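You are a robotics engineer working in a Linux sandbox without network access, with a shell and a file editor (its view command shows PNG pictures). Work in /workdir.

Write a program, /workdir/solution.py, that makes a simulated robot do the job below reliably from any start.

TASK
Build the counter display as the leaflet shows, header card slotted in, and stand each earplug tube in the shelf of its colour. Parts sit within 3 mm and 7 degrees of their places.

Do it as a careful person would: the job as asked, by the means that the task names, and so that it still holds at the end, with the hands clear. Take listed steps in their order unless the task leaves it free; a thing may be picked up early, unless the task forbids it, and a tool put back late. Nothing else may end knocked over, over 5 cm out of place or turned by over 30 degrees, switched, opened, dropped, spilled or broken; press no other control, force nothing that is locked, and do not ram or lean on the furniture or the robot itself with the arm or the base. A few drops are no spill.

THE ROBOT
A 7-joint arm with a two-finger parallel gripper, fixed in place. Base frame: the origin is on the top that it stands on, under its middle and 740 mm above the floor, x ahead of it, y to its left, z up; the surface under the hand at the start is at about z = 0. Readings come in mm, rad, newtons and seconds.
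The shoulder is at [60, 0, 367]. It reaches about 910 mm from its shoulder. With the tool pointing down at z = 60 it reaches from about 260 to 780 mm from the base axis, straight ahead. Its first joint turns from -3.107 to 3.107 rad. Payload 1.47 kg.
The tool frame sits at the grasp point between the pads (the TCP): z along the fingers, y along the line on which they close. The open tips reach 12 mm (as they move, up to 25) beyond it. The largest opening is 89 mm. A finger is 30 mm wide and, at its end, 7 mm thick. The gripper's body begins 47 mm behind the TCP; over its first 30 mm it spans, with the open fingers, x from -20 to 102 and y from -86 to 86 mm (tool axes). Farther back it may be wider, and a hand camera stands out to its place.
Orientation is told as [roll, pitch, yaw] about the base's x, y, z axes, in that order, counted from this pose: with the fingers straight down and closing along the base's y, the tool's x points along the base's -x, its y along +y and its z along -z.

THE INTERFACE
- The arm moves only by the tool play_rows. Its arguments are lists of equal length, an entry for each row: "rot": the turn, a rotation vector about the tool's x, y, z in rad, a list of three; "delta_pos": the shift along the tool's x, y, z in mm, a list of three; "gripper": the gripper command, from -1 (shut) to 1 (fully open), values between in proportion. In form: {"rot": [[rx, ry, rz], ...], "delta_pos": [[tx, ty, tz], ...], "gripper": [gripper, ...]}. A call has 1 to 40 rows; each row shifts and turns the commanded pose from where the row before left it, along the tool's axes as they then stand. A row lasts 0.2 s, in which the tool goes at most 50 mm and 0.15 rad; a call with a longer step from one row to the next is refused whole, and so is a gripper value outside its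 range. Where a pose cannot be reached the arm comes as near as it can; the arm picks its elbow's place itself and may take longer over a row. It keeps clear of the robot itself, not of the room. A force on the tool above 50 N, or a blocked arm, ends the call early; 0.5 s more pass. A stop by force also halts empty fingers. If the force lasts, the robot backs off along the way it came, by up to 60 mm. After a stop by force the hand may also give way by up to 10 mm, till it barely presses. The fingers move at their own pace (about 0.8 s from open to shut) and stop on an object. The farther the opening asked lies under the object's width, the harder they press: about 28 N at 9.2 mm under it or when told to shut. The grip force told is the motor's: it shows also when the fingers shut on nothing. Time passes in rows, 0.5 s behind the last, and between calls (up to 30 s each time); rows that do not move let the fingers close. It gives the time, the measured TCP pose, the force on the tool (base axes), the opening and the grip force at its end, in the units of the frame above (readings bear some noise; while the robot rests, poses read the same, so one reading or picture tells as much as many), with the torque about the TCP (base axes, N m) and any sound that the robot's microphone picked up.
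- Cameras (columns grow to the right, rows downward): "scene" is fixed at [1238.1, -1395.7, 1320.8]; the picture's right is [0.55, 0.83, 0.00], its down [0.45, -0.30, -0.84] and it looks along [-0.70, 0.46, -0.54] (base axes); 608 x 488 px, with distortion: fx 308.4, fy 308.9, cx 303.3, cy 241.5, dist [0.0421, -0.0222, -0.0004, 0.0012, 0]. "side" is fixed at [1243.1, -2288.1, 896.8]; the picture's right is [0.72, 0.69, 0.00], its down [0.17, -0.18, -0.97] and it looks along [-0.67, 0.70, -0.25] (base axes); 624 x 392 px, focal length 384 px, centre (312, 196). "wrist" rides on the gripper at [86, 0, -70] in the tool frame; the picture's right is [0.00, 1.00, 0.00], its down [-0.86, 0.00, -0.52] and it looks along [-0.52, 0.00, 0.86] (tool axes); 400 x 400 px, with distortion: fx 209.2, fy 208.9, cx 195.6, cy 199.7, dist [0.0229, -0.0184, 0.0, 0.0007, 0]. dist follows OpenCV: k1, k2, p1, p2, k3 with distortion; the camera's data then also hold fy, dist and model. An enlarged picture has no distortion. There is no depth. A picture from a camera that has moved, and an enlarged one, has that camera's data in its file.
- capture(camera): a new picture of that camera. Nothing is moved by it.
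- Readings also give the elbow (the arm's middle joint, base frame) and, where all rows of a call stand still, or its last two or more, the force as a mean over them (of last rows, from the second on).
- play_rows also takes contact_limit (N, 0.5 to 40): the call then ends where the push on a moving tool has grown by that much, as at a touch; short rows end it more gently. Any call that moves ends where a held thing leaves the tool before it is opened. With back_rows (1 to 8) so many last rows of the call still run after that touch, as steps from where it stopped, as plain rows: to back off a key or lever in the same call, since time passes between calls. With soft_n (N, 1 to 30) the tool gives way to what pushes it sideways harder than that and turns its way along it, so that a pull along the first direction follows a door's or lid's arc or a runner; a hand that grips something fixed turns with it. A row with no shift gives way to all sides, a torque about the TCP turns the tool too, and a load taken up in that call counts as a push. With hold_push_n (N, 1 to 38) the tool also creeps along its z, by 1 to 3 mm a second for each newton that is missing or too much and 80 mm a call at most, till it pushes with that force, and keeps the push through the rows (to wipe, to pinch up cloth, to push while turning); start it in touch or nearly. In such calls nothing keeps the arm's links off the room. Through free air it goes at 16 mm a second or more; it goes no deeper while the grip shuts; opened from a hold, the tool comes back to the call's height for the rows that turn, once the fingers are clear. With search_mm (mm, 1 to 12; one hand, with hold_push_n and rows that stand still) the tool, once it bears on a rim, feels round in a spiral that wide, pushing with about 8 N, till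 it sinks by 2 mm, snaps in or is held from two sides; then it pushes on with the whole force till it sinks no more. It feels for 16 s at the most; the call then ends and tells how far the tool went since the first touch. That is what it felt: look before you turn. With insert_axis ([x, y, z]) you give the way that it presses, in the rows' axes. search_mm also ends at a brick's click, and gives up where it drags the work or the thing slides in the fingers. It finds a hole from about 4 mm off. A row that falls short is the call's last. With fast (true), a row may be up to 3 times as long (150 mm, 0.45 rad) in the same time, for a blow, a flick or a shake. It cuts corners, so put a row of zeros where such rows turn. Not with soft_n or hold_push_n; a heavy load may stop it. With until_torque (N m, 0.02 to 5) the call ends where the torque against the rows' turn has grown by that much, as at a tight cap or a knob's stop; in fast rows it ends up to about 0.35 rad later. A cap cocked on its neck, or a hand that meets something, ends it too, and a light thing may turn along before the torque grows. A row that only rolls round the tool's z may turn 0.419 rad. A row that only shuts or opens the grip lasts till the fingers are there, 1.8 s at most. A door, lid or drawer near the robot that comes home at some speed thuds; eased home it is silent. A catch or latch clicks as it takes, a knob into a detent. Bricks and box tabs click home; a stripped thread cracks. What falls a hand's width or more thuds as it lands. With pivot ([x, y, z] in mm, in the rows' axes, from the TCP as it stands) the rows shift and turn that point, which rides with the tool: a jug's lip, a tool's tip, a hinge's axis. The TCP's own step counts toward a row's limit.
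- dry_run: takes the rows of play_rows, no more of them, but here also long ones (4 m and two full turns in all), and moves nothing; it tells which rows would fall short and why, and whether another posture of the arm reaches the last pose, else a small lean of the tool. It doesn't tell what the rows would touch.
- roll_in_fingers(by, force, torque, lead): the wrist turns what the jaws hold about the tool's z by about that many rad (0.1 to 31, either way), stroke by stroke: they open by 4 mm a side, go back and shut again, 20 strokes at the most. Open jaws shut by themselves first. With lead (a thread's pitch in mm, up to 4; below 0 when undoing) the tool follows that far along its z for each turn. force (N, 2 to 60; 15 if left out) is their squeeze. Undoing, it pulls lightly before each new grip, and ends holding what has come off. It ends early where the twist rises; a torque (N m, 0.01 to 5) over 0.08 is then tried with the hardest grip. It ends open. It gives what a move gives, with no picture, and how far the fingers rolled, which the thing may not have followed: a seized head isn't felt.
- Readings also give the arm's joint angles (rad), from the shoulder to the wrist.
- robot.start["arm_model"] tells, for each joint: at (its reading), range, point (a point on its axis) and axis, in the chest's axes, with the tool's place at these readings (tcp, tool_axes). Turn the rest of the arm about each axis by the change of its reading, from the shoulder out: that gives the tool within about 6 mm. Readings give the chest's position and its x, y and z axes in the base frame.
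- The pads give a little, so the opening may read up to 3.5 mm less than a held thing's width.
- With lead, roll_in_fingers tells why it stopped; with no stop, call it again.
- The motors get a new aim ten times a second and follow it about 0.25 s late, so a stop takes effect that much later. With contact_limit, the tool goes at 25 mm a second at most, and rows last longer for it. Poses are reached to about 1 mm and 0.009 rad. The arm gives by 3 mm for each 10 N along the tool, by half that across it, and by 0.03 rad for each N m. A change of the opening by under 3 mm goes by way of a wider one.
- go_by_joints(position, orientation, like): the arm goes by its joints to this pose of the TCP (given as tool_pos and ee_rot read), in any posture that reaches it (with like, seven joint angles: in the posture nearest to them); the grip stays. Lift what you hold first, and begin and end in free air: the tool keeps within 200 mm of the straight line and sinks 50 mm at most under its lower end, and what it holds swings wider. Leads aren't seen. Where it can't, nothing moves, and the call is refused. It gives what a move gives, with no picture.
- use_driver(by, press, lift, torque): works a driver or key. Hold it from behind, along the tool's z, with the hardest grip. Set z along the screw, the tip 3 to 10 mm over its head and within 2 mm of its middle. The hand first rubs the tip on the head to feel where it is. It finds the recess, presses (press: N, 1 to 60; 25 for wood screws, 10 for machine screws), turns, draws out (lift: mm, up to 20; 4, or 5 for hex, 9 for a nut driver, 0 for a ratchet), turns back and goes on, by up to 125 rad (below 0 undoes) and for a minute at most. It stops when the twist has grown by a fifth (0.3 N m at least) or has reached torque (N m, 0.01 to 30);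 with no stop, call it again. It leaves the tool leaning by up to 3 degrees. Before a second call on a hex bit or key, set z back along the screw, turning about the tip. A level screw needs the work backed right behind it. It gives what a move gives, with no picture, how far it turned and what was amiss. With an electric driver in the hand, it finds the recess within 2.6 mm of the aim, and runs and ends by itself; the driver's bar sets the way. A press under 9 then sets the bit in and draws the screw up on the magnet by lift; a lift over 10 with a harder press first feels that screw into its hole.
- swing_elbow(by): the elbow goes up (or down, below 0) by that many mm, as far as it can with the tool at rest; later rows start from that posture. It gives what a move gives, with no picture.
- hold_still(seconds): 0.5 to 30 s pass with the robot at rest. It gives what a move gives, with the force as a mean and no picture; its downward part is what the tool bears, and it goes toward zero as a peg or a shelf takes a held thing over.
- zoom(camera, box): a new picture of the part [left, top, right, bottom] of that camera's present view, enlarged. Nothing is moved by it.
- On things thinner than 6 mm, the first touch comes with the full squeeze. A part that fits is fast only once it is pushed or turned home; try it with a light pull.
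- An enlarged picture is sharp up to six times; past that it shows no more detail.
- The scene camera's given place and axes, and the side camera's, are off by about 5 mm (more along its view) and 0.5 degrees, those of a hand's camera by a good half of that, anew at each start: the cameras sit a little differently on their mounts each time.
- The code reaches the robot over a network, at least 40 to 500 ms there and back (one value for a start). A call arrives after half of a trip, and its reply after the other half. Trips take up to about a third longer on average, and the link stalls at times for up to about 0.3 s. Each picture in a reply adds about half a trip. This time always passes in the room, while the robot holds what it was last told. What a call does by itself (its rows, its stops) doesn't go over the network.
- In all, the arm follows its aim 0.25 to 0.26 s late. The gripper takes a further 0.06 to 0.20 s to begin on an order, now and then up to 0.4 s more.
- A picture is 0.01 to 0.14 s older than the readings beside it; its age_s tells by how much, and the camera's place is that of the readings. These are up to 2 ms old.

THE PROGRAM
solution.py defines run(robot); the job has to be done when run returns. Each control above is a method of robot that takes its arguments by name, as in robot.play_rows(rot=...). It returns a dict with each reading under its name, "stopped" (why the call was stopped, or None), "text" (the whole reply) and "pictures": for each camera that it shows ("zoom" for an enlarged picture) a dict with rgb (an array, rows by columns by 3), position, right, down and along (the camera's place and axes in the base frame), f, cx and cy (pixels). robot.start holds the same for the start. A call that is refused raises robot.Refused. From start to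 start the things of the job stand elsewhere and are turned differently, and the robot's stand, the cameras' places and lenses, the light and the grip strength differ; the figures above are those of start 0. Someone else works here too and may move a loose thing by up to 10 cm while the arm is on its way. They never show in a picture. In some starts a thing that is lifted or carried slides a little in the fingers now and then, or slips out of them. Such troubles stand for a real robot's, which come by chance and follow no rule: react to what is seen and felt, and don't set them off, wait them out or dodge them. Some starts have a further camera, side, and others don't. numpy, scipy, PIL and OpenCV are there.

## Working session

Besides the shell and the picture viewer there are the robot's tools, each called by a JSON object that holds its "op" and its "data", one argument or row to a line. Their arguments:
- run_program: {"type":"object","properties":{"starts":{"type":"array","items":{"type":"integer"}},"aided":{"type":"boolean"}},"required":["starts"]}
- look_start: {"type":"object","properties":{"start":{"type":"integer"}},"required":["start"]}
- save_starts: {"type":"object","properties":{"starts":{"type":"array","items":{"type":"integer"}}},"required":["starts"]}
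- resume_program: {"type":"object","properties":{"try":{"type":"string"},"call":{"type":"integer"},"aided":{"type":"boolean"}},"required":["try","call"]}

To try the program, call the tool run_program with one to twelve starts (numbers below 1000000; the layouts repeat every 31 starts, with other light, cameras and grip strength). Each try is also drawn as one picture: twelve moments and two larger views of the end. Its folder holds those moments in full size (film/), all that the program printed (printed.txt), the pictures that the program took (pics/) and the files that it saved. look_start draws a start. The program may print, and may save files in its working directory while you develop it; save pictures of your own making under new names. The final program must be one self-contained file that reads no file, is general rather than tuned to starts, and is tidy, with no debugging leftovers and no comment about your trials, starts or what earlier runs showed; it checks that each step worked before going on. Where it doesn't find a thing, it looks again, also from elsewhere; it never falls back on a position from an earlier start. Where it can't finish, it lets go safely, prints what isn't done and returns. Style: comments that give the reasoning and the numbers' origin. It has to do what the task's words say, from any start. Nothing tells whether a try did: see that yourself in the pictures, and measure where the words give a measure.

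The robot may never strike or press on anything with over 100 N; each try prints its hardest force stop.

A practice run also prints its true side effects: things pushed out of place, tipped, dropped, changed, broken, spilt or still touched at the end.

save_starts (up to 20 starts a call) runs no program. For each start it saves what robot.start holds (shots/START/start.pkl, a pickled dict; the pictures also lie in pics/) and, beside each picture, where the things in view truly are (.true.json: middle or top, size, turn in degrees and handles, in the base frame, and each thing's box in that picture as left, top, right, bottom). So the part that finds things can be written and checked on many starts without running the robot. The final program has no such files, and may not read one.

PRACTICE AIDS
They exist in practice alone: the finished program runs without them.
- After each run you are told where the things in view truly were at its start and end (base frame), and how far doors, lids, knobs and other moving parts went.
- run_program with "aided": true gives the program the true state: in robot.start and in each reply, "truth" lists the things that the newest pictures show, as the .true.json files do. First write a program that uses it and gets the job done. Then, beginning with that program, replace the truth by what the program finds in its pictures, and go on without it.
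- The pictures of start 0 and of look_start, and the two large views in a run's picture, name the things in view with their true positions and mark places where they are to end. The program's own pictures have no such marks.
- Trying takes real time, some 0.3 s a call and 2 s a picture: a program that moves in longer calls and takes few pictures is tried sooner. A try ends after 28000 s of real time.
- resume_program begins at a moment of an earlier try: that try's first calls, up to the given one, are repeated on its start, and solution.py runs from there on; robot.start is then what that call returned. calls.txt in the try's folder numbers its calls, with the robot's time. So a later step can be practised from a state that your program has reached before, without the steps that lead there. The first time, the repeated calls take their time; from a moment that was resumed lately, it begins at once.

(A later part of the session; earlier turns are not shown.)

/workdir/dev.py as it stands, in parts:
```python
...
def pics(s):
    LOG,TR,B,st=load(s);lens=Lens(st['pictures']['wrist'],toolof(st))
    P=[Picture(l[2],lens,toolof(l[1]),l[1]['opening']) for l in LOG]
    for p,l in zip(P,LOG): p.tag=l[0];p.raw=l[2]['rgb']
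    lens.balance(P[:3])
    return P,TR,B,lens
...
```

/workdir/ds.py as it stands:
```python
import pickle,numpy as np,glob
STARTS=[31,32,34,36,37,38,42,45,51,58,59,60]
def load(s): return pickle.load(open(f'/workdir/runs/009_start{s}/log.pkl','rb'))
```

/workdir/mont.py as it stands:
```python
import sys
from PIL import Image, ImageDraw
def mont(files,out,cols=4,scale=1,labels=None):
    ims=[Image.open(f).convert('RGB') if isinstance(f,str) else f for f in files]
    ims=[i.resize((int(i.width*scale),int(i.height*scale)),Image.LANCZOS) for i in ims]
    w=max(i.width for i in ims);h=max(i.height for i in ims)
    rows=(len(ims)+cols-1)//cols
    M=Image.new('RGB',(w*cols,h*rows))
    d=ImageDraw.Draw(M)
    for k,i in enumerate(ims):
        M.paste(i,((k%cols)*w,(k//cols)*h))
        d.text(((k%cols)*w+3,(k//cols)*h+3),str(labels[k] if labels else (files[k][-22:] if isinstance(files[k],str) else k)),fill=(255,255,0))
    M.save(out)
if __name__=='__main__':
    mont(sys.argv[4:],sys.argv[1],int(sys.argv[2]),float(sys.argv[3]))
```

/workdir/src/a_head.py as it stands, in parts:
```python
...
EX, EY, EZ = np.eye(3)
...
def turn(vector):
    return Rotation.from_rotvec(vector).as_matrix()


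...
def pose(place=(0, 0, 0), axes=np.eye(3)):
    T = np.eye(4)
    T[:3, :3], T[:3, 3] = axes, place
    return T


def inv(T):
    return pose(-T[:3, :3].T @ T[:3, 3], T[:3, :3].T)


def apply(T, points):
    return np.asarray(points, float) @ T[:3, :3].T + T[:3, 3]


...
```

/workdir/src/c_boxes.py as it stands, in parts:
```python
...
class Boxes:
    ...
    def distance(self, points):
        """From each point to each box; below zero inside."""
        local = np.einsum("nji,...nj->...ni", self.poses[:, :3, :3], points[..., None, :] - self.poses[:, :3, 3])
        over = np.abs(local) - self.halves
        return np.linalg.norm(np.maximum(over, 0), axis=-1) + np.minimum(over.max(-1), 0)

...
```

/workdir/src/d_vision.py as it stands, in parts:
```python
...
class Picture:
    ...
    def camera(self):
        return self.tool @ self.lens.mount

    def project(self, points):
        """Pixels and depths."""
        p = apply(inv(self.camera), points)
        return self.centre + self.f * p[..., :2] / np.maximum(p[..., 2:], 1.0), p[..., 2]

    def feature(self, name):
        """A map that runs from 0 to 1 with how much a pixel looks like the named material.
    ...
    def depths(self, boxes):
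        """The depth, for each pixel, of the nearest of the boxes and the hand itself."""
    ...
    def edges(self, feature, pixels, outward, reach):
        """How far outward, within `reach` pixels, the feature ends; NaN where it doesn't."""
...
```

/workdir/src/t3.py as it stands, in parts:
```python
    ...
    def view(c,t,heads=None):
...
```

View /workdir/v/a.png

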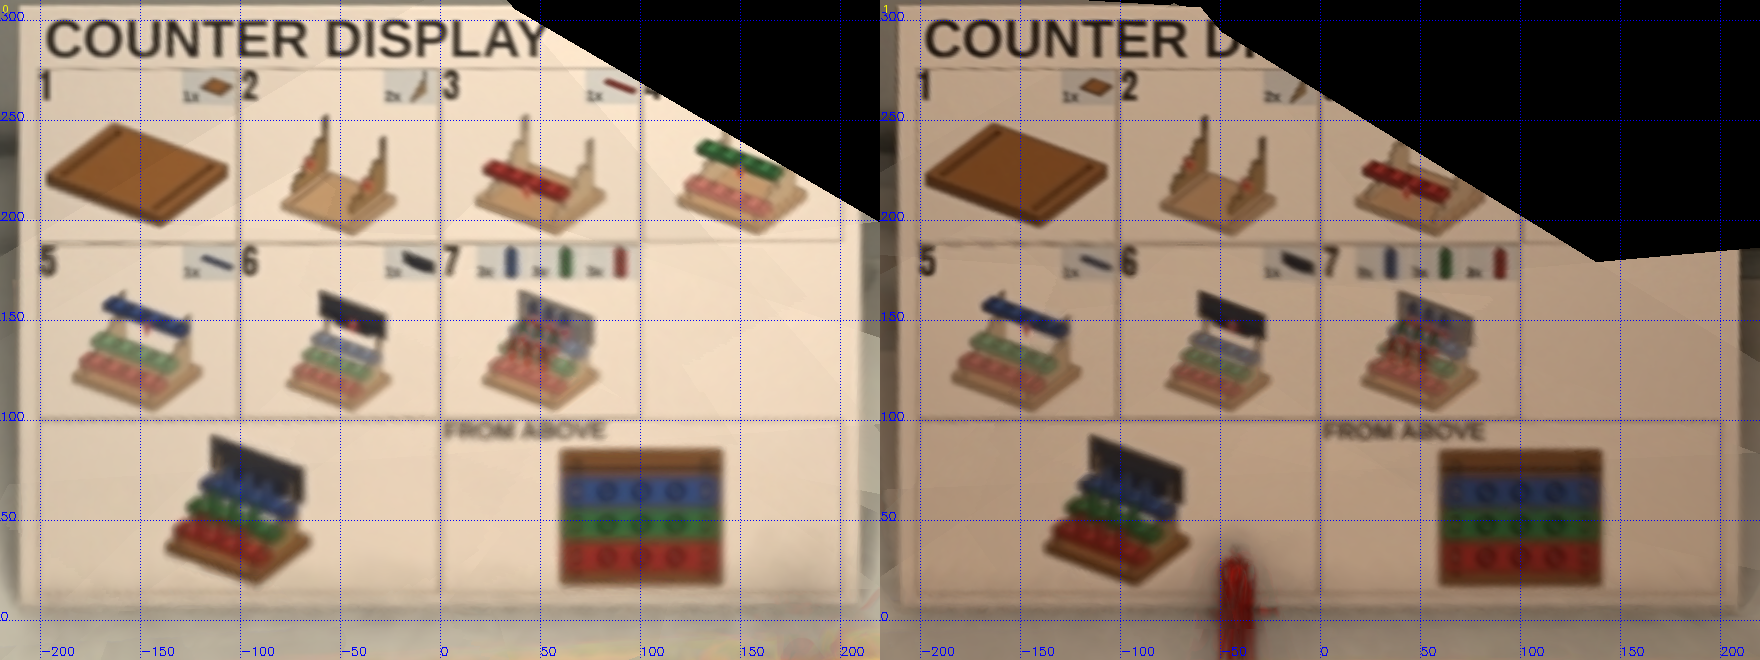

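```bash
cd /workdir && cat > src/e_parts.py <<'E'
# ---------------------------------------------------------------------------
# The parts.  Sizes are measured from close-up pictures of them.  The board's frame has
# its origin on the table under the plinth's middle, x to the right and y to the leaflet.
# ---------------------------------------------------------------------------
COLOURS = ("red", "green", "blue")
BOARD_TOP, PLINTH_TOP, SLOT_FLOOR = 11.0, 27.0, 16.0
SLOT_X = 75.0                                     # of the plinth's, the shelves' and the card's slots
STEPS = ((-46.0, 24.0), (-8.0, 49.0), (30.0, 74.0))  # a side's tabs (y) and the steps under them (z)
FORK_Y, FORK_FLOOR, NOTCH_TOP = 57.0, 100.0, 22.0
HOLES_X, HOLE_DEPTH = (-40.0, 0.0, 40.0), 12.0
SHELF_HALF = np.array([90.0, 17.0, 7.5])
TUBE_RADIUS, TUBE_HALF, TUBE_SEAM = 9.0, 23.5, 11.0
SIDE_HOLDERS_X, CARD_HOLDER = (-170.0, -250.0), (-210.0, 112.0)


def block(*span):
    return Boxes.of(span).corners()[0]


def prism(outline, low, high):
    return np.array([(x, y, z) for x, y in outline for z in (low, high)])


def circle(radius, count=24):
    angles = np.arange(count) * 2 * np.pi / count
    return radius * np.column_stack([np.cos(angles), np.sin(angles)])


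BOARD = (-340, 340, -140, 140, 0, BOARD_TOP)
RACKS = ((110.5, 321, -126.4, -94, BOARD_TOP, 21.6), (-299.7, -131.2, -126.4, -94, BOARD_TOP, 21.6))
HOLDERS = tuple((x - 12, x + 12, -73, 73, BOARD_TOP, 21) for x in SIDE_HOLDERS_X) + (
    (-260, -158, 102, 123, BOARD_TOP, 23),)
PLINTH = (-95, 95, -80, 80, BOARD_TOP, PLINTH_TOP)
BOARD_BOXES = Boxes.of(BOARD, *RACKS, *HOLDERS, PLINTH, (-105, 105, -90, 90, BOARD_TOP, 19))
BOARD_SHAPES = [("warm", block(*BOARD[:4], BOARD_TOP - 0.1, BOARD_TOP))] + [("cold", block(*r)) for r in RACKS]
PLINTH_SHAPES = [("brown", block(*PLINTH))] + [
    ("dark", block(x - 3.7, x + 3.7, -66.3, 66.3, PLINTH_TOP - 0.6, PLINTH_TOP - 0.5)) for x in (-SLOT_X, SLOT_X)]
ROBOT_BOXES = Boxes.of((-150, 139, -134, 217, 0, 104), (8, 112, -52, 52, 104, 430))  # its plate and column
TABLE = Boxes.of((-1500, 1500, -1500, 1500, -100, 0))
WALL = Boxes.of((-900, 900, 390, 490, 0, 1200))

# The leaflet's frame: origin where its sheet, leaning back by 30 degrees, would meet the table.
SHEET = pose(axes=turn(EX * np.pi / 3))
LEAFLET_BOXES = Boxes.of((-211, 211, 4, 306, -8, 0)).at(SHEET) + Boxes.of((-211, 211, 5, 197, 0, 6))
DRAWINGS = [apply(SHEET, prism(outline, -0.1, 0)) for outline in (
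    ((60, 17), (141, 17), (141, 86), (60, 86)),                            # the display from above
    ((-137, 37), (-93, 17), (-64, 39), (-68, 77), (-114, 93), (-121, 68)),  # the finished display
    ((-197, 220), (-140, 197), (-105, 224), (-162, 249)))]                 # the plinth
STEP_DRAWINGS = apply(SHEET, block(-205, 205, 100, 280, -0.1, 0))
DRAWN_ROWS = (31.5, 48.0, 64.5)  # of the three shelves in the view from above, front to back


class Thing:
    """A loose part: its pose is None while it isn't known."""
    colour, width, boxes, shapes = None, 0.0, NOTHING, ()

    def __init__(self, T=None):
        self.pose, self.placed = T, False

    def __str__(self):
        return f"{self.colour or ''} {type(self).__name__.lower()}".strip()


class Side(Thing):
    """Origin in the middle of its foot, x across its thickness, y towards the post."""
    width = 5.0
    boxes = Boxes.of(*[(-2.5, 2.5, y - 19, 65, 0, z) for y, z in STEPS],
                     *[(-2.5, 2.5, y - 8, y + 8, z, z + 14) for y, z in STEPS], (-2.5, 2.5, 49, 65, 74, 130))


class Card(Thing):
    """Origin in the middle of its foot, the print facing -y."""
    width = 3.0
    boxes = Boxes.of((-95, 95, -1.5, 1.5, 12, 80), (-50, 50, -1.5, 1.5, 0, 12))


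class Shelf(Thing):
    """Origin in its middle, x along it, the holes facing +z."""
    width = 2 * SHELF_HALF[1]
    boxes = Boxes([np.eye(4)], [SHELF_HALF])
    corners = prism((circle(3, 12) + np.sign(circle(1, 12) + 1e-6) * (SHELF_HALF[:2] - 3)), -SHELF_HALF[2], SHELF_HALF[2])
    inside = np.array(list(itertools.product(np.linspace(-86, 86, 7), (-14, 14), (-5, 5))))

    def __init__(self, colour):
        super().__init__()
        self.colour, self.shapes = colour, [(colour, self.corners)]


class Tube(Thing):
    """Origin in the middle of its body, z towards the cap with its ring."""
    width = 2 * TUBE_RADIUS
    boxes = Boxes.of((-8.5, 8.5, -8.5, 8.5, -TUBE_HALF, TUBE_HALF), (-4, 4, -4, 4, TUBE_HALF, TUBE_HALF + 7))
    corners = prism(circle(TUBE_RADIUS), -TUBE_HALF, TUBE_HALF)
    inside = np.vstack([prism(circle(6.5, 4), -20, 20), prism(circle(6.5, 4), -7, 7), prism([(0, 0)], -14, 14)])

    def __init__(self, colour):
        super().__init__()
        self.colour, self.shapes = colour, [(colour, self.corners)]


E
cat > src/f_find.py <<'E'
# ---------------------------------------------------------------------------
# Finding things in sets of pictures
# ---------------------------------------------------------------------------
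def grid(*axes):
    return np.stack(np.meshgrid(*axes, indexing="ij"), -1)


def level(x, y, yaw, z=0.0):
    return pose((x, y, z), turn(EZ * yaw))


def seen_values(pictures, covers, images, points):
    """Each picture's value at the points, 0 where they are hidden or out of view."""
    values = []
    for picture, cover, image in zip(pictures, covers, images):
        pixels, depth = picture.project(points)
        column, row = (np.clip(pixels[..., i] + 0.5, 0, cover.shape[1 - i] - 1).astype(int) for i in (0, 1))
        seen = (np.abs(pixels[..., 0] - column) < 1) & (np.abs(pixels[..., 1] - row) < 1) & (depth > 15)
        seen &= cover[row, column] > depth - 3
        values.append(image[row, column] * (seen if image.ndim == 2 else seen[..., None]))
    return values


def agreement(values):
    """From -1 to 1: how well the pictures that have a say agree; a lone one counts for little."""
    return sum(values) / (sum(np.abs(v) for v in values) + 1.2)


def find_board(pictures):
    """Slides the board's plan, wood with grey racks on it, over a map of where wood is seen."""
    cell, span = 6.0, np.arange(-1020, 1021, 6.0)
    points = grid(span, span, [BOARD_TOP])[:, :, 0]
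    images = [(2 * p.feature("wood") - 1) * (1 - sum(p.feature(c) for c in COLOURS)) for p in pictures]
    wood = agreement(seen_values(pictures, [p.depths(ROBOT_BOXES) for p in pictures], images, points))
    window, best = grid(*[np.arange(-70, 71) * cell] * 2, [BOARD_TOP - 1])[:, :, 0], (0.0, None)
    for yaw in np.radians(np.arange(-180, 180, 4)):
        local = window @ turn(EZ * yaw)
        edge = Boxes.of(BOARD).distance(local)[..., 0]
        plan = np.where(edge < 0, 1.0, np.where(edge < 30, -2.0, 0.0))
        plan[(Boxes.of(*RACKS).distance(local + 5 * EZ) < 0).any(-1)] = -4.0
        match = cv2.filter2D(wood, -1, plan / np.abs(plan).sum(), borderType=cv2.BORDER_CONSTANT)
        if match.max() > best[0]:
            best = match.max(), level(*points.reshape(-1, 3)[match.argmax(), :2], yaw)
    if best[0] < 0.15:
        return None
    board, score = fit(pictures, BOARD_SHAPES, best[1], (20, 20, 0.1, 1e-4, 1e-4, 0.1), (25, 15, 8, 5), ROBOT_BOXES, spacing=6)
    return board if score > 0.2 else None


def find_leaflet(pictures, board, hiding):
    """Seeks the leaflet behind the board by its three darkest drawings."""
    inner = np.vstack([d.mean(0) + share * (d[::2] - d.mean(0)) for d in DRAWINGS for share in (0.3, 0.75)])
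    outer = np.vstack([d.mean(0) + 1.35 * (d[::2] - d.mean(0)) for d in DRAWINGS])
    guesses = np.array([board @ level(*g) for g in grid(
        np.arange(-180, 181, 9), np.arange(130, 281, 7), np.arange(-0.24, 0.25, 0.08)).reshape(-1, 3)])
    front = [p for p in pictures if apply(inv(board @ level(0, 175, 0) @ SHEET), p.camera[:3, 3])[2] > 120]
    covers = [p.depths(hiding) for p in front]
    images = [np.clip(4 * (p.light - ndimage.maximum_filter(p.light, 45)) + 1.6, -1, 1) for p in front]

    def paper(points):
        return agreement(seen_values(front, covers, images, placed(guesses, points))).mean(1)

    if not front:
        return None
    guess = guesses[(paper(outer) - paper(inner)).argmax()]
    leaflet, score = fit(front, [("dark", d) for d in DRAWINGS], guess, (20, 20, 0.1, 1e-4, 1e-4, 0.1),
                         (12, 8, 4, 3), hiding, spacing=4)
    return leaflet if score > 0.4 else None


def read_order(pictures, leaflet, hiding):
    """The shelves' colours from front to back, as the leaflet's view from above shows them."""
    rows = apply(leaflet @ SHEET, grid(np.arange(68, 135, 4.0), DRAWN_ROWS, [0.0])[:, :, 0])
    images = [np.stack([p.feature(c) for c in COLOURS], -1) for p in pictures]
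    counts = sum(seen_values(pictures, [p.depths(hiding) for p in pictures], images, rows)).sum(0)
    order = [COLOURS[i] for i in counts.argmax(1)]
    return order if len(set(order)) == 3 and (counts.max(1) > 0.6 * counts.sum(1) + 2).all() else None


def placed(poses, points):
    """The points under each of the poses."""
    return points @ poses[:, :3, :3].transpose(0, 2, 1) + poses[:, None, :3, 3]


class ColourSearch:
    """Finds shelves and tubes as the places that show their colour from every direction."""

    def __init__(self, pictures, hiding, space):
        self.pictures, self.hiding = pictures, hiding
        self.covers = [p.depths(hiding) for p in pictures]
        self.votes = []
        for picture in pictures:
            colours = np.stack([picture.feature(c) for c in COLOURS], -1)
            # A pixel of another part's colour has no say: that part may stand in front.
            self.votes.append(np.where(colours > 0.5, 1, np.where(colours.max(2, keepdims=True) > 0.5, 0, -1)).astype(np.int8))
        self.space = space[self.score(space).max(1) > 0.2]
        self.random = np.random.default_rng(0)

    def score(self, points, channel=slice(None)):
        return agreement(seen_values(self.pictures, self.covers, [v[..., channel] for v in self.votes], points))

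    def explain(self, corners, channel=slice(None)):
        """Colour inside this solid's outline is accounted for and points to nothing else."""
        for picture, vote in zip(self.pictures, self.votes):
            pixels, depth = picture.project(corners)
            if depth.min() > 15:
                mask = np.zeros(vote.shape[:2], np.uint8)
                cv2.fillConvexPoly(mask, cv2.convexHull(pixels.round().astype(np.int32)), 1)
                mask = cv2.dilate(mask, np.ones((5, 5))) > 0
                vote[mask, channel] = np.minimum(vote[mask, channel], 0)

    def find(self, thing):
        """The best pose for the thing, or None: a random search, then a fit to the edges."""
        channel = COLOURS.index(thing.colour)
        seeds = self.space[self.score(self.space, channel) > 0.3]
        if len(seeds) < 3:
            return None
        # Start from poses as things rest: mostly level, tubes also lying.
        tilts = self.random.choice([0, np.pi / 2] if isinstance(thing, Tube) else [0, 0, 0, np.pi / 2], 3000)
        poses = np.tile(np.eye(4), (3000, 1, 1))
        poses[:, :3, :3] = turn(np.outer(self.random.uniform(0, 2 * np.pi, 3000), EZ)) @ turn(np.outer(tilts, EX))
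        poses[:, :3, 3] = self.random.choice(seeds, 3000)
        for spread in (8, 6, 5, 4, 3, 2, 1.5, 1, 0):
            scores = self.score(placed(poses, thing.inside), channel).mean(1)
            best = poses[np.argsort(-scores)[:int(5 + 5 * spread)]]
            poses = np.repeat(best, 16, 0)
            noise = self.random.normal(0, 0.6 * spread, (len(poses), 6)) * (np.arange(len(poses)) % 16 > 0)[:, None]
            sway = np.linalg.norm(np.cross(thing.inside[:, None], np.eye(3)), axis=2).max(0)
            poses[:, :3, :3] = poses[:, :3, :3] @ turn(noise[:, 3:] / sway)
            poses[:, :3, 3] += noise[:, :3]
        if scores.max() < 0.3:
            return None
        T, share = fit(self.pictures, thing.shapes, best[0], (5, 5, 5, 0.3, 0.3, 0.3), (6, 4, 3, 2), self.hiding)
        self.explain(apply(T if share > 0.4 else best[0], thing.corners), channel)
        self.last = scores.max(), share
        if share < 0.4:
            return self.find(thing)
        return T if T[2, 2] > 0 else T @ pose(axes=turn(EX * np.pi))


E
cat > /tmp/a.py <<'E'
import sys;sys.path.insert(0,'/workdir')
from dev import *
out={}
for s in STARTS:
    P,TR,B,lens=pics(s);t=time.time()
    b=find_board(P[:3]);d=inv(B)@b;t1=time.time()
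    b,sc=fit(P,BOARD_SHAPES+PLINTH_SHAPES,b,[20,20,.5,.0005,.0005,.1],(10,5,3,2),ROBOT_BOXES,[4,4,6,.008,.008,.008],4);d2=inv(B)@b
    pl,s2=fit(P[-4:],PLINTH_SHAPES,b,[2,2,.01,1e-4,1e-4,.02],(2,1.5))
    hid=ROBOT_BOXES+(BOARD_BOXES+Side.boxes.at(level(-170,0,0,11))+Side.boxes.at(level(-250,0,0,11))+Card.boxes.at(level(-210,112,0,11))).at(b)
    L=find_leaflet(P,b,hid);t2=time.time()
    lf=[t for t in TR if t['name']=='display leaflet']
    print(s,'coarse',d[:2,3],'fine',d2[:3,3],round(sc,2),'pl',(inv(b)@pl)[:2,3],'leaf',(inv(L)@np.r_[lf[0]['centre'],1])[:2] if lf else None,read_order(P,L,hid),round(t1-t,1),round(t2-t1,1))
    hid=hid+LEAFLET_BOXES.at(L)
    sp=apply(b,grid(np.arange(-450,520,7.),np.arange(-330,290,7.),np.arange(6,130,8.)).reshape(-1,3))
    cs=ColourSearch(P[:-4],hid,sp)
    for d in DRAWINGS[:2]+[STEP_DRAWINGS]: cs.explain(apply(L,d))
    cs.explain(apply(b@level(-210,112,0,11),Card.boxes.corners().reshape(-1,3)),2)
    o=[];found=[]
    for th in [Shelf(c) for c in COLOURS]+[Tube(c) for c in COLOURS for i in range(4)]:
        T=cs.find(th)
        if T is None: o.append('-');continue
        tt=min([t for t in TR if t['name'].endswith(type(th).__name__.lower())],key=lambda t:np.linalg.norm(t['centre']-T[:3,3]))
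        e=T[:3,3]-tt['centre'];tilt=np.degrees(np.arccos(T[2,2]))
        o.append(f"{np.hypot(*e[:2]):.1f}/{e[2]:.0f}/{tilt-tt['tilt']:.0f}/{cs.last[0]:.1f}/{cs.last[1]:.1f}");th.pose=T;found.append(th)
    print('  ',' '.join(o),round(time.time()-t2,1))
    out[s]=(lens.mount,b,L,[(type(t).__name__,t.colour,t.pose) for t in found])
pickle.dump(out,open('/tmp/det.pkl','wb'))
E
python3 /tmp/a.py
```

```text
31 coarse [-5.6  -2.04] fine [ 0.   -0.1  -0.21] 0.86 pl [0.05 0.07] leaf None ['red', 'green', 'blue'] 1.3 0.8
   0.5/1/10/0.9/1.0 0.0/1/1/0.8/1.0 4.5/18/68/0.8/0.6 0.6/-2/3/0.8/0.8 0.8/-5/2/0.8/0.8 0.6/-5/2/0.9/0.9 - 0.5/-2/2/0.7/0.9 0.9/-5/3/0.7/0.9 0.4/-4/3/0.7/1.0 - 0.2/-2/2/0.8/0.9 0.4/-4/4/0.8/0.9 74.7/-16/88/0.8/0.4 3.9/-3/-3/0.9/0.9 2.2
32 coarse [ 1.86 -1.15] fine [-0.08  0.17  0.13] 0.89 pl [-0.03  0.14] leaf [ 0.3  99.63] ['red', 'green', 'blue'] 1.3 0.8
   0.1/1/1/0.9/1.0 1.6/15/47/0.8/0.5 0.6/0/5/0.8/1.0 0.8/-5/3/0.8/0.9 0.9/-5/3/0.9/1.0 0.7/-3/2/0.8/0.9 - 0.7/-5/3/0.8/0.9 0.3/-1/2/0.7/0.8 0.4/-5/1/0.6/0.9 238.0/54/26/0.5/0.7 1.0/-5/3/0.7/1.0 0.5/-0/2/0.4/0.8 0.6/1/1/0.4/0.7 - 2.4
34 coarse [-2.75 -0.22] fine [0.05 0.05 0.39] 0.9 pl [0.08 0.1 ] leaf [-0.05 99.68] ['red', 'green', 'blue'] 1.3 0.8
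   1.0/-5/13/0.8/0.7 0.4/1/0/0.8/1.0 5.6/19/71/0.8/0.7 0.2/-4/2/0.9/1.0 4.5/-1/-1/0.8/0.8 0.3/-3/2/0.8/0.9 - 3.4/-0/-0/0.8/1.0 0.6/-4/2/0.8/0.9 0.0/-3/2/0.8/0.9 - 1.2/-3/1/0.8/0.8 0.3/-5/1/0.8/0.9 133.1/-15/90/0.7/0.4 107.2/-15/89/0.7/0.5 2.4
36 coarse [-8.63  1.25] fine [-0.23  0.25 -0.33] 0.88 pl [0.09 0.11] leaf [ 0.11 99.47] ['red', 'green', 'blue'] 1.3 0.7
   0.7/2/12/0.8/1.0 0.0/0/0/0.8/1.0 4.4/18/73/0.8/0.7 0.8/-5/2/0.9/0.9 0.4/-3/2/0.9/1.0 0.2/-4/2/0.8/0.9 - 0.7/-5/2/0.9/1.0 0.6/-6/1/0.7/0.9 0.9/-6/2/0.7/0.9 - 0.8/-4/3/0.8/1.0 0.6/-2/3/0.6/0.8 0.8/-2/2/0.5/0.8 - 2.2
37 coarse [-1.23  1.29] fine [-0.17  0.31 -0.31] 0.87 pl [0.01 0.1 ] leaf None ['red', 'green', 'blue'] 1.2 0.7
   0.5/1/4/0.9/1.0 0.8/-3/-4/0.9/1.0 0.6/4/20/0.8/0.9 0.4/-5/1/0.8/1.0 0.5/-5/4/0.8/1.0 0.5/-2/3/0.8/0.9 - 0.7/-6/3/0.7/0.9 0.7/-5/1/0.7/0.9 1.1/-5/3/0.7/0.9 - 1.0/-5/1/0.8/0.9 0.6/-7/2/0.8/0.9 0.2/-3/3/0.5/0.7 - 2.1
38 coarse [0.82 0.77] fine [-0.16  0.23 -0.14] 0.89 pl [0.06 0.15] leaf [-0.34 99.66] ['red', 'green', 'blue'] 1.3 0.7
   0.5/1/10/0.9/1.0 0.2/1/0/0.8/0.9 4.5/18/73/0.8/0.6 0.2/-4/2/0.8/1.0 3.4/-2/-0/0.8/1.0 0.6/-3/2/0.7/0.9 - 4.1/-0/-1/0.8/1.0 1.3/-6/3/0.7/0.9 1.1/-5/2/0.7/1.0 - 1.2/-5/3/0.8/0.9 0.2/-4/1/0.7/0.9 1.1/-6/2/0.5/0.9 - 2.3
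42 coarse [-0.49  3.18] fine [-0.17  0.18  0.13] 0.88 pl [0.13 0.02] leaf [ 0.01 98.66] ['red', 'green', 'blue'] 1.3 0.7
   5.9/13/73/0.8/0.6 0.1/12/42/0.7/0.7 4.7/18/73/0.7/0.6 1.3/-6/2/0.8/0.9 0.6/-5/4/0.8/0.9 1.0/-5/2/0.8/0.9 191.8/-32/24/0.4/0.4 1.4/-7/2/0.7/0.9 0.6/-6/2/0.7/0.8 4.5/-1/-1/0.7/1.0 - 3.2/-1/-3/0.9/0.9 1.7/-3/2/0.8/0.9 0.7/-6/2/0.7/0.9 157.3/-16/88/0.6/0.5 2.8
45 coarse [-3.78 -1.35] fine [-0.27  0.35 -0.47] 0.89 pl [-0.    0.15] leaf [ 0.38 99.  ] ['red', 'green', 'blue'] 1.3 0.7
   0.2/-0/1/0.9/1.0 0.2/12/42/0.7/0.7 3.1/-10/36/0.9/0.7 0.4/-3/2/0.9/1.0 0.4/-5/2/0.8/0.9 2.2/-3/-2/0.7/0.9 - 0.6/-3/2/0.9/0.9 0.2/-4/3/0.7/0.9 1.4/-5/3/0.7/1.0 110.7/6/-2/0.4/0.5 3.2/-2/-0/0.8/1.0 0.2/-2/3/0.8/0.8 3.7/4/11/0.6/0.4 - 2.3
51 coarse [-3.17 -3.49] fine [-0.09  0.12  0.19] 0.87 pl [-0.    0.08] leaf [ 0.73 99.58] ['red', 'green', 'blue'] 1.3 0.7
   0.3/0/3/0.8/1.0 0.4/1/-1/0.8/0.9 0.1/1/9/0.8/1.0 0.6/-5/0/0.9/1.0 0.7/-4/1/0.9/1.0 0.7/-5/1/0.9/0.9 - 0.8/-4/3/0.8/0.9 1.2/-4/3/0.7/0.9 0.6/-5/2/0.8/1.0 - 0.8/-3/2/0.8/1.0 0.6/-2/2/0.7/0.9 1.0/-5/3/0.5/0.8 - 2.0
58 coarse [ 1.2  -0.14] fine [-0.    0.02 -0.35] 0.91 pl [0.04 0.19] leaf [ 0.13 99.3 ] ['red', 'green', 'blue'] 1.3 0.7
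   0.2/-0/1/0.9/1.0 0.6/6/28/0.8/0.8 5.0/17/72/0.8/0.6 0.2/-4/1/0.9/1.0 0.6/-5/1/0.9/1.0 0.3/-4/3/0.8/0.9 - 0.2/-3/0/0.8/0.9 2.9/-2/-2/0.8/1.0 1.2/-1/7/0.8/0.8 - 0.5/-3/3/0.8/0.9 0.3/-2/1/0.7/0.9 9.0/-10/-2/0.6/0.8 140.6/-4/90/0.6/0.4 2.4
59 coarse [-1.98 -3.78] fine [-0.18  0.25 -0.3 ] 0.91 pl [-0.02  0.05] leaf [ 0.18 99.12] ['red', 'green', 'blue'] 1.3 0.7
   0.4/0/4/0.9/1.0 2.2/13/43/0.8/0.7 4.6/18/71/0.8/0.7 0.6/-5/2/0.8/1.0 2.2/-3/-3/0.9/1.0 0.4/-3/2/0.7/0.7 - 4.6/-1/-1/0.8/0.9 1.0/-5/3/0.8/0.9 1.1/-5/1/0.7/0.9 237.2/-34/85/0.6/0.4 0.3/-3/1/0.8/1.0 1.1/-5/2/0.8/0.9 148.9/13/-1/0.7/0.4 0.1/-3/3/0.5/0.8 2.3
60 coarse [ 1.64 -5.39] fine [ 0.1  -0.11 -0.03] 0.84 pl [ 0.06 -0.09] leaf [ 0.26 99.78] ['red', 'green', 'blue'] 1.3 0.8
   0.3/4/25/0.8/0.9 8.0/10/85/0.8/0.6 4.9/17/67/0.8/0.6 1.3/-5/4/0.8/0.8 1.5/-6/4/0.8/0.9 1.2/-6/4/0.8/1.0 - 1.0/-7/2/0.7/0.9 1.0/-6/3/0.6/0.9 1.3/-7/4/0.5/1.0 - 1.5/-6/4/0.8/0.9 3.2/-3/1/0.8/0.8 0.9/-5/2/0.8/0.9 65.6/-23/17/0.3/0.5 3.2
```

```bash
cd /workdir && cat > /tmp/a.py <<'E'
import sys;sys.path.insert(0,'/workdir')
from dev import *
D=pickle.load(open('/tmp/det.pkl','rb'))
ims=[]
def crop(p,c,r,shapes=(),T=None):
    u,d=p.project(c);h=int(r*p.f/d);u=u.round().astype(int)
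    if (u<h).any() or (u>399-h).any() or u[1]>300: return None
    im=p.raw[u[1]-h:u[1]+h,u[0]-h:u[0]+h]
    return Image.fromarray(cv2.resize((im*1.6).clip(0,255).astype(np.uint8),(200,200),interpolation=cv2.INTER_CUBIC))
for s in (31,34,38,45,58,59):
    P,TR,B,lens=pics(s);lens.mount=D[s][0]
    for k,c,T in D[s][3]:
        if k=='Tube' and T[2,2]<.8 and T[2,3]>6:
            o=[x for x in (crop(p,T[:3,3],38) for p in sorted(P,key=lambda p:p.project(T[:3,3])[1]/p.f)) if x];ims+=o[:2]
ims=ims[:18]
for s in (36,37,42):
    P,TR,B,lens=pics(s);lens.mount=D[s][0]
    for t in TR:
        if t['name']=='display shelf' and (t['tilt']>10 or s==42 and len(ims)<36):
            ims+=[x for x in (crop(p,np.array(t['centre']),60) for p in P) if x][:6]
mont(ims[:36],'v/a.png',9)
E
python3 /tmp/a.py
```

```text
(no output)
```

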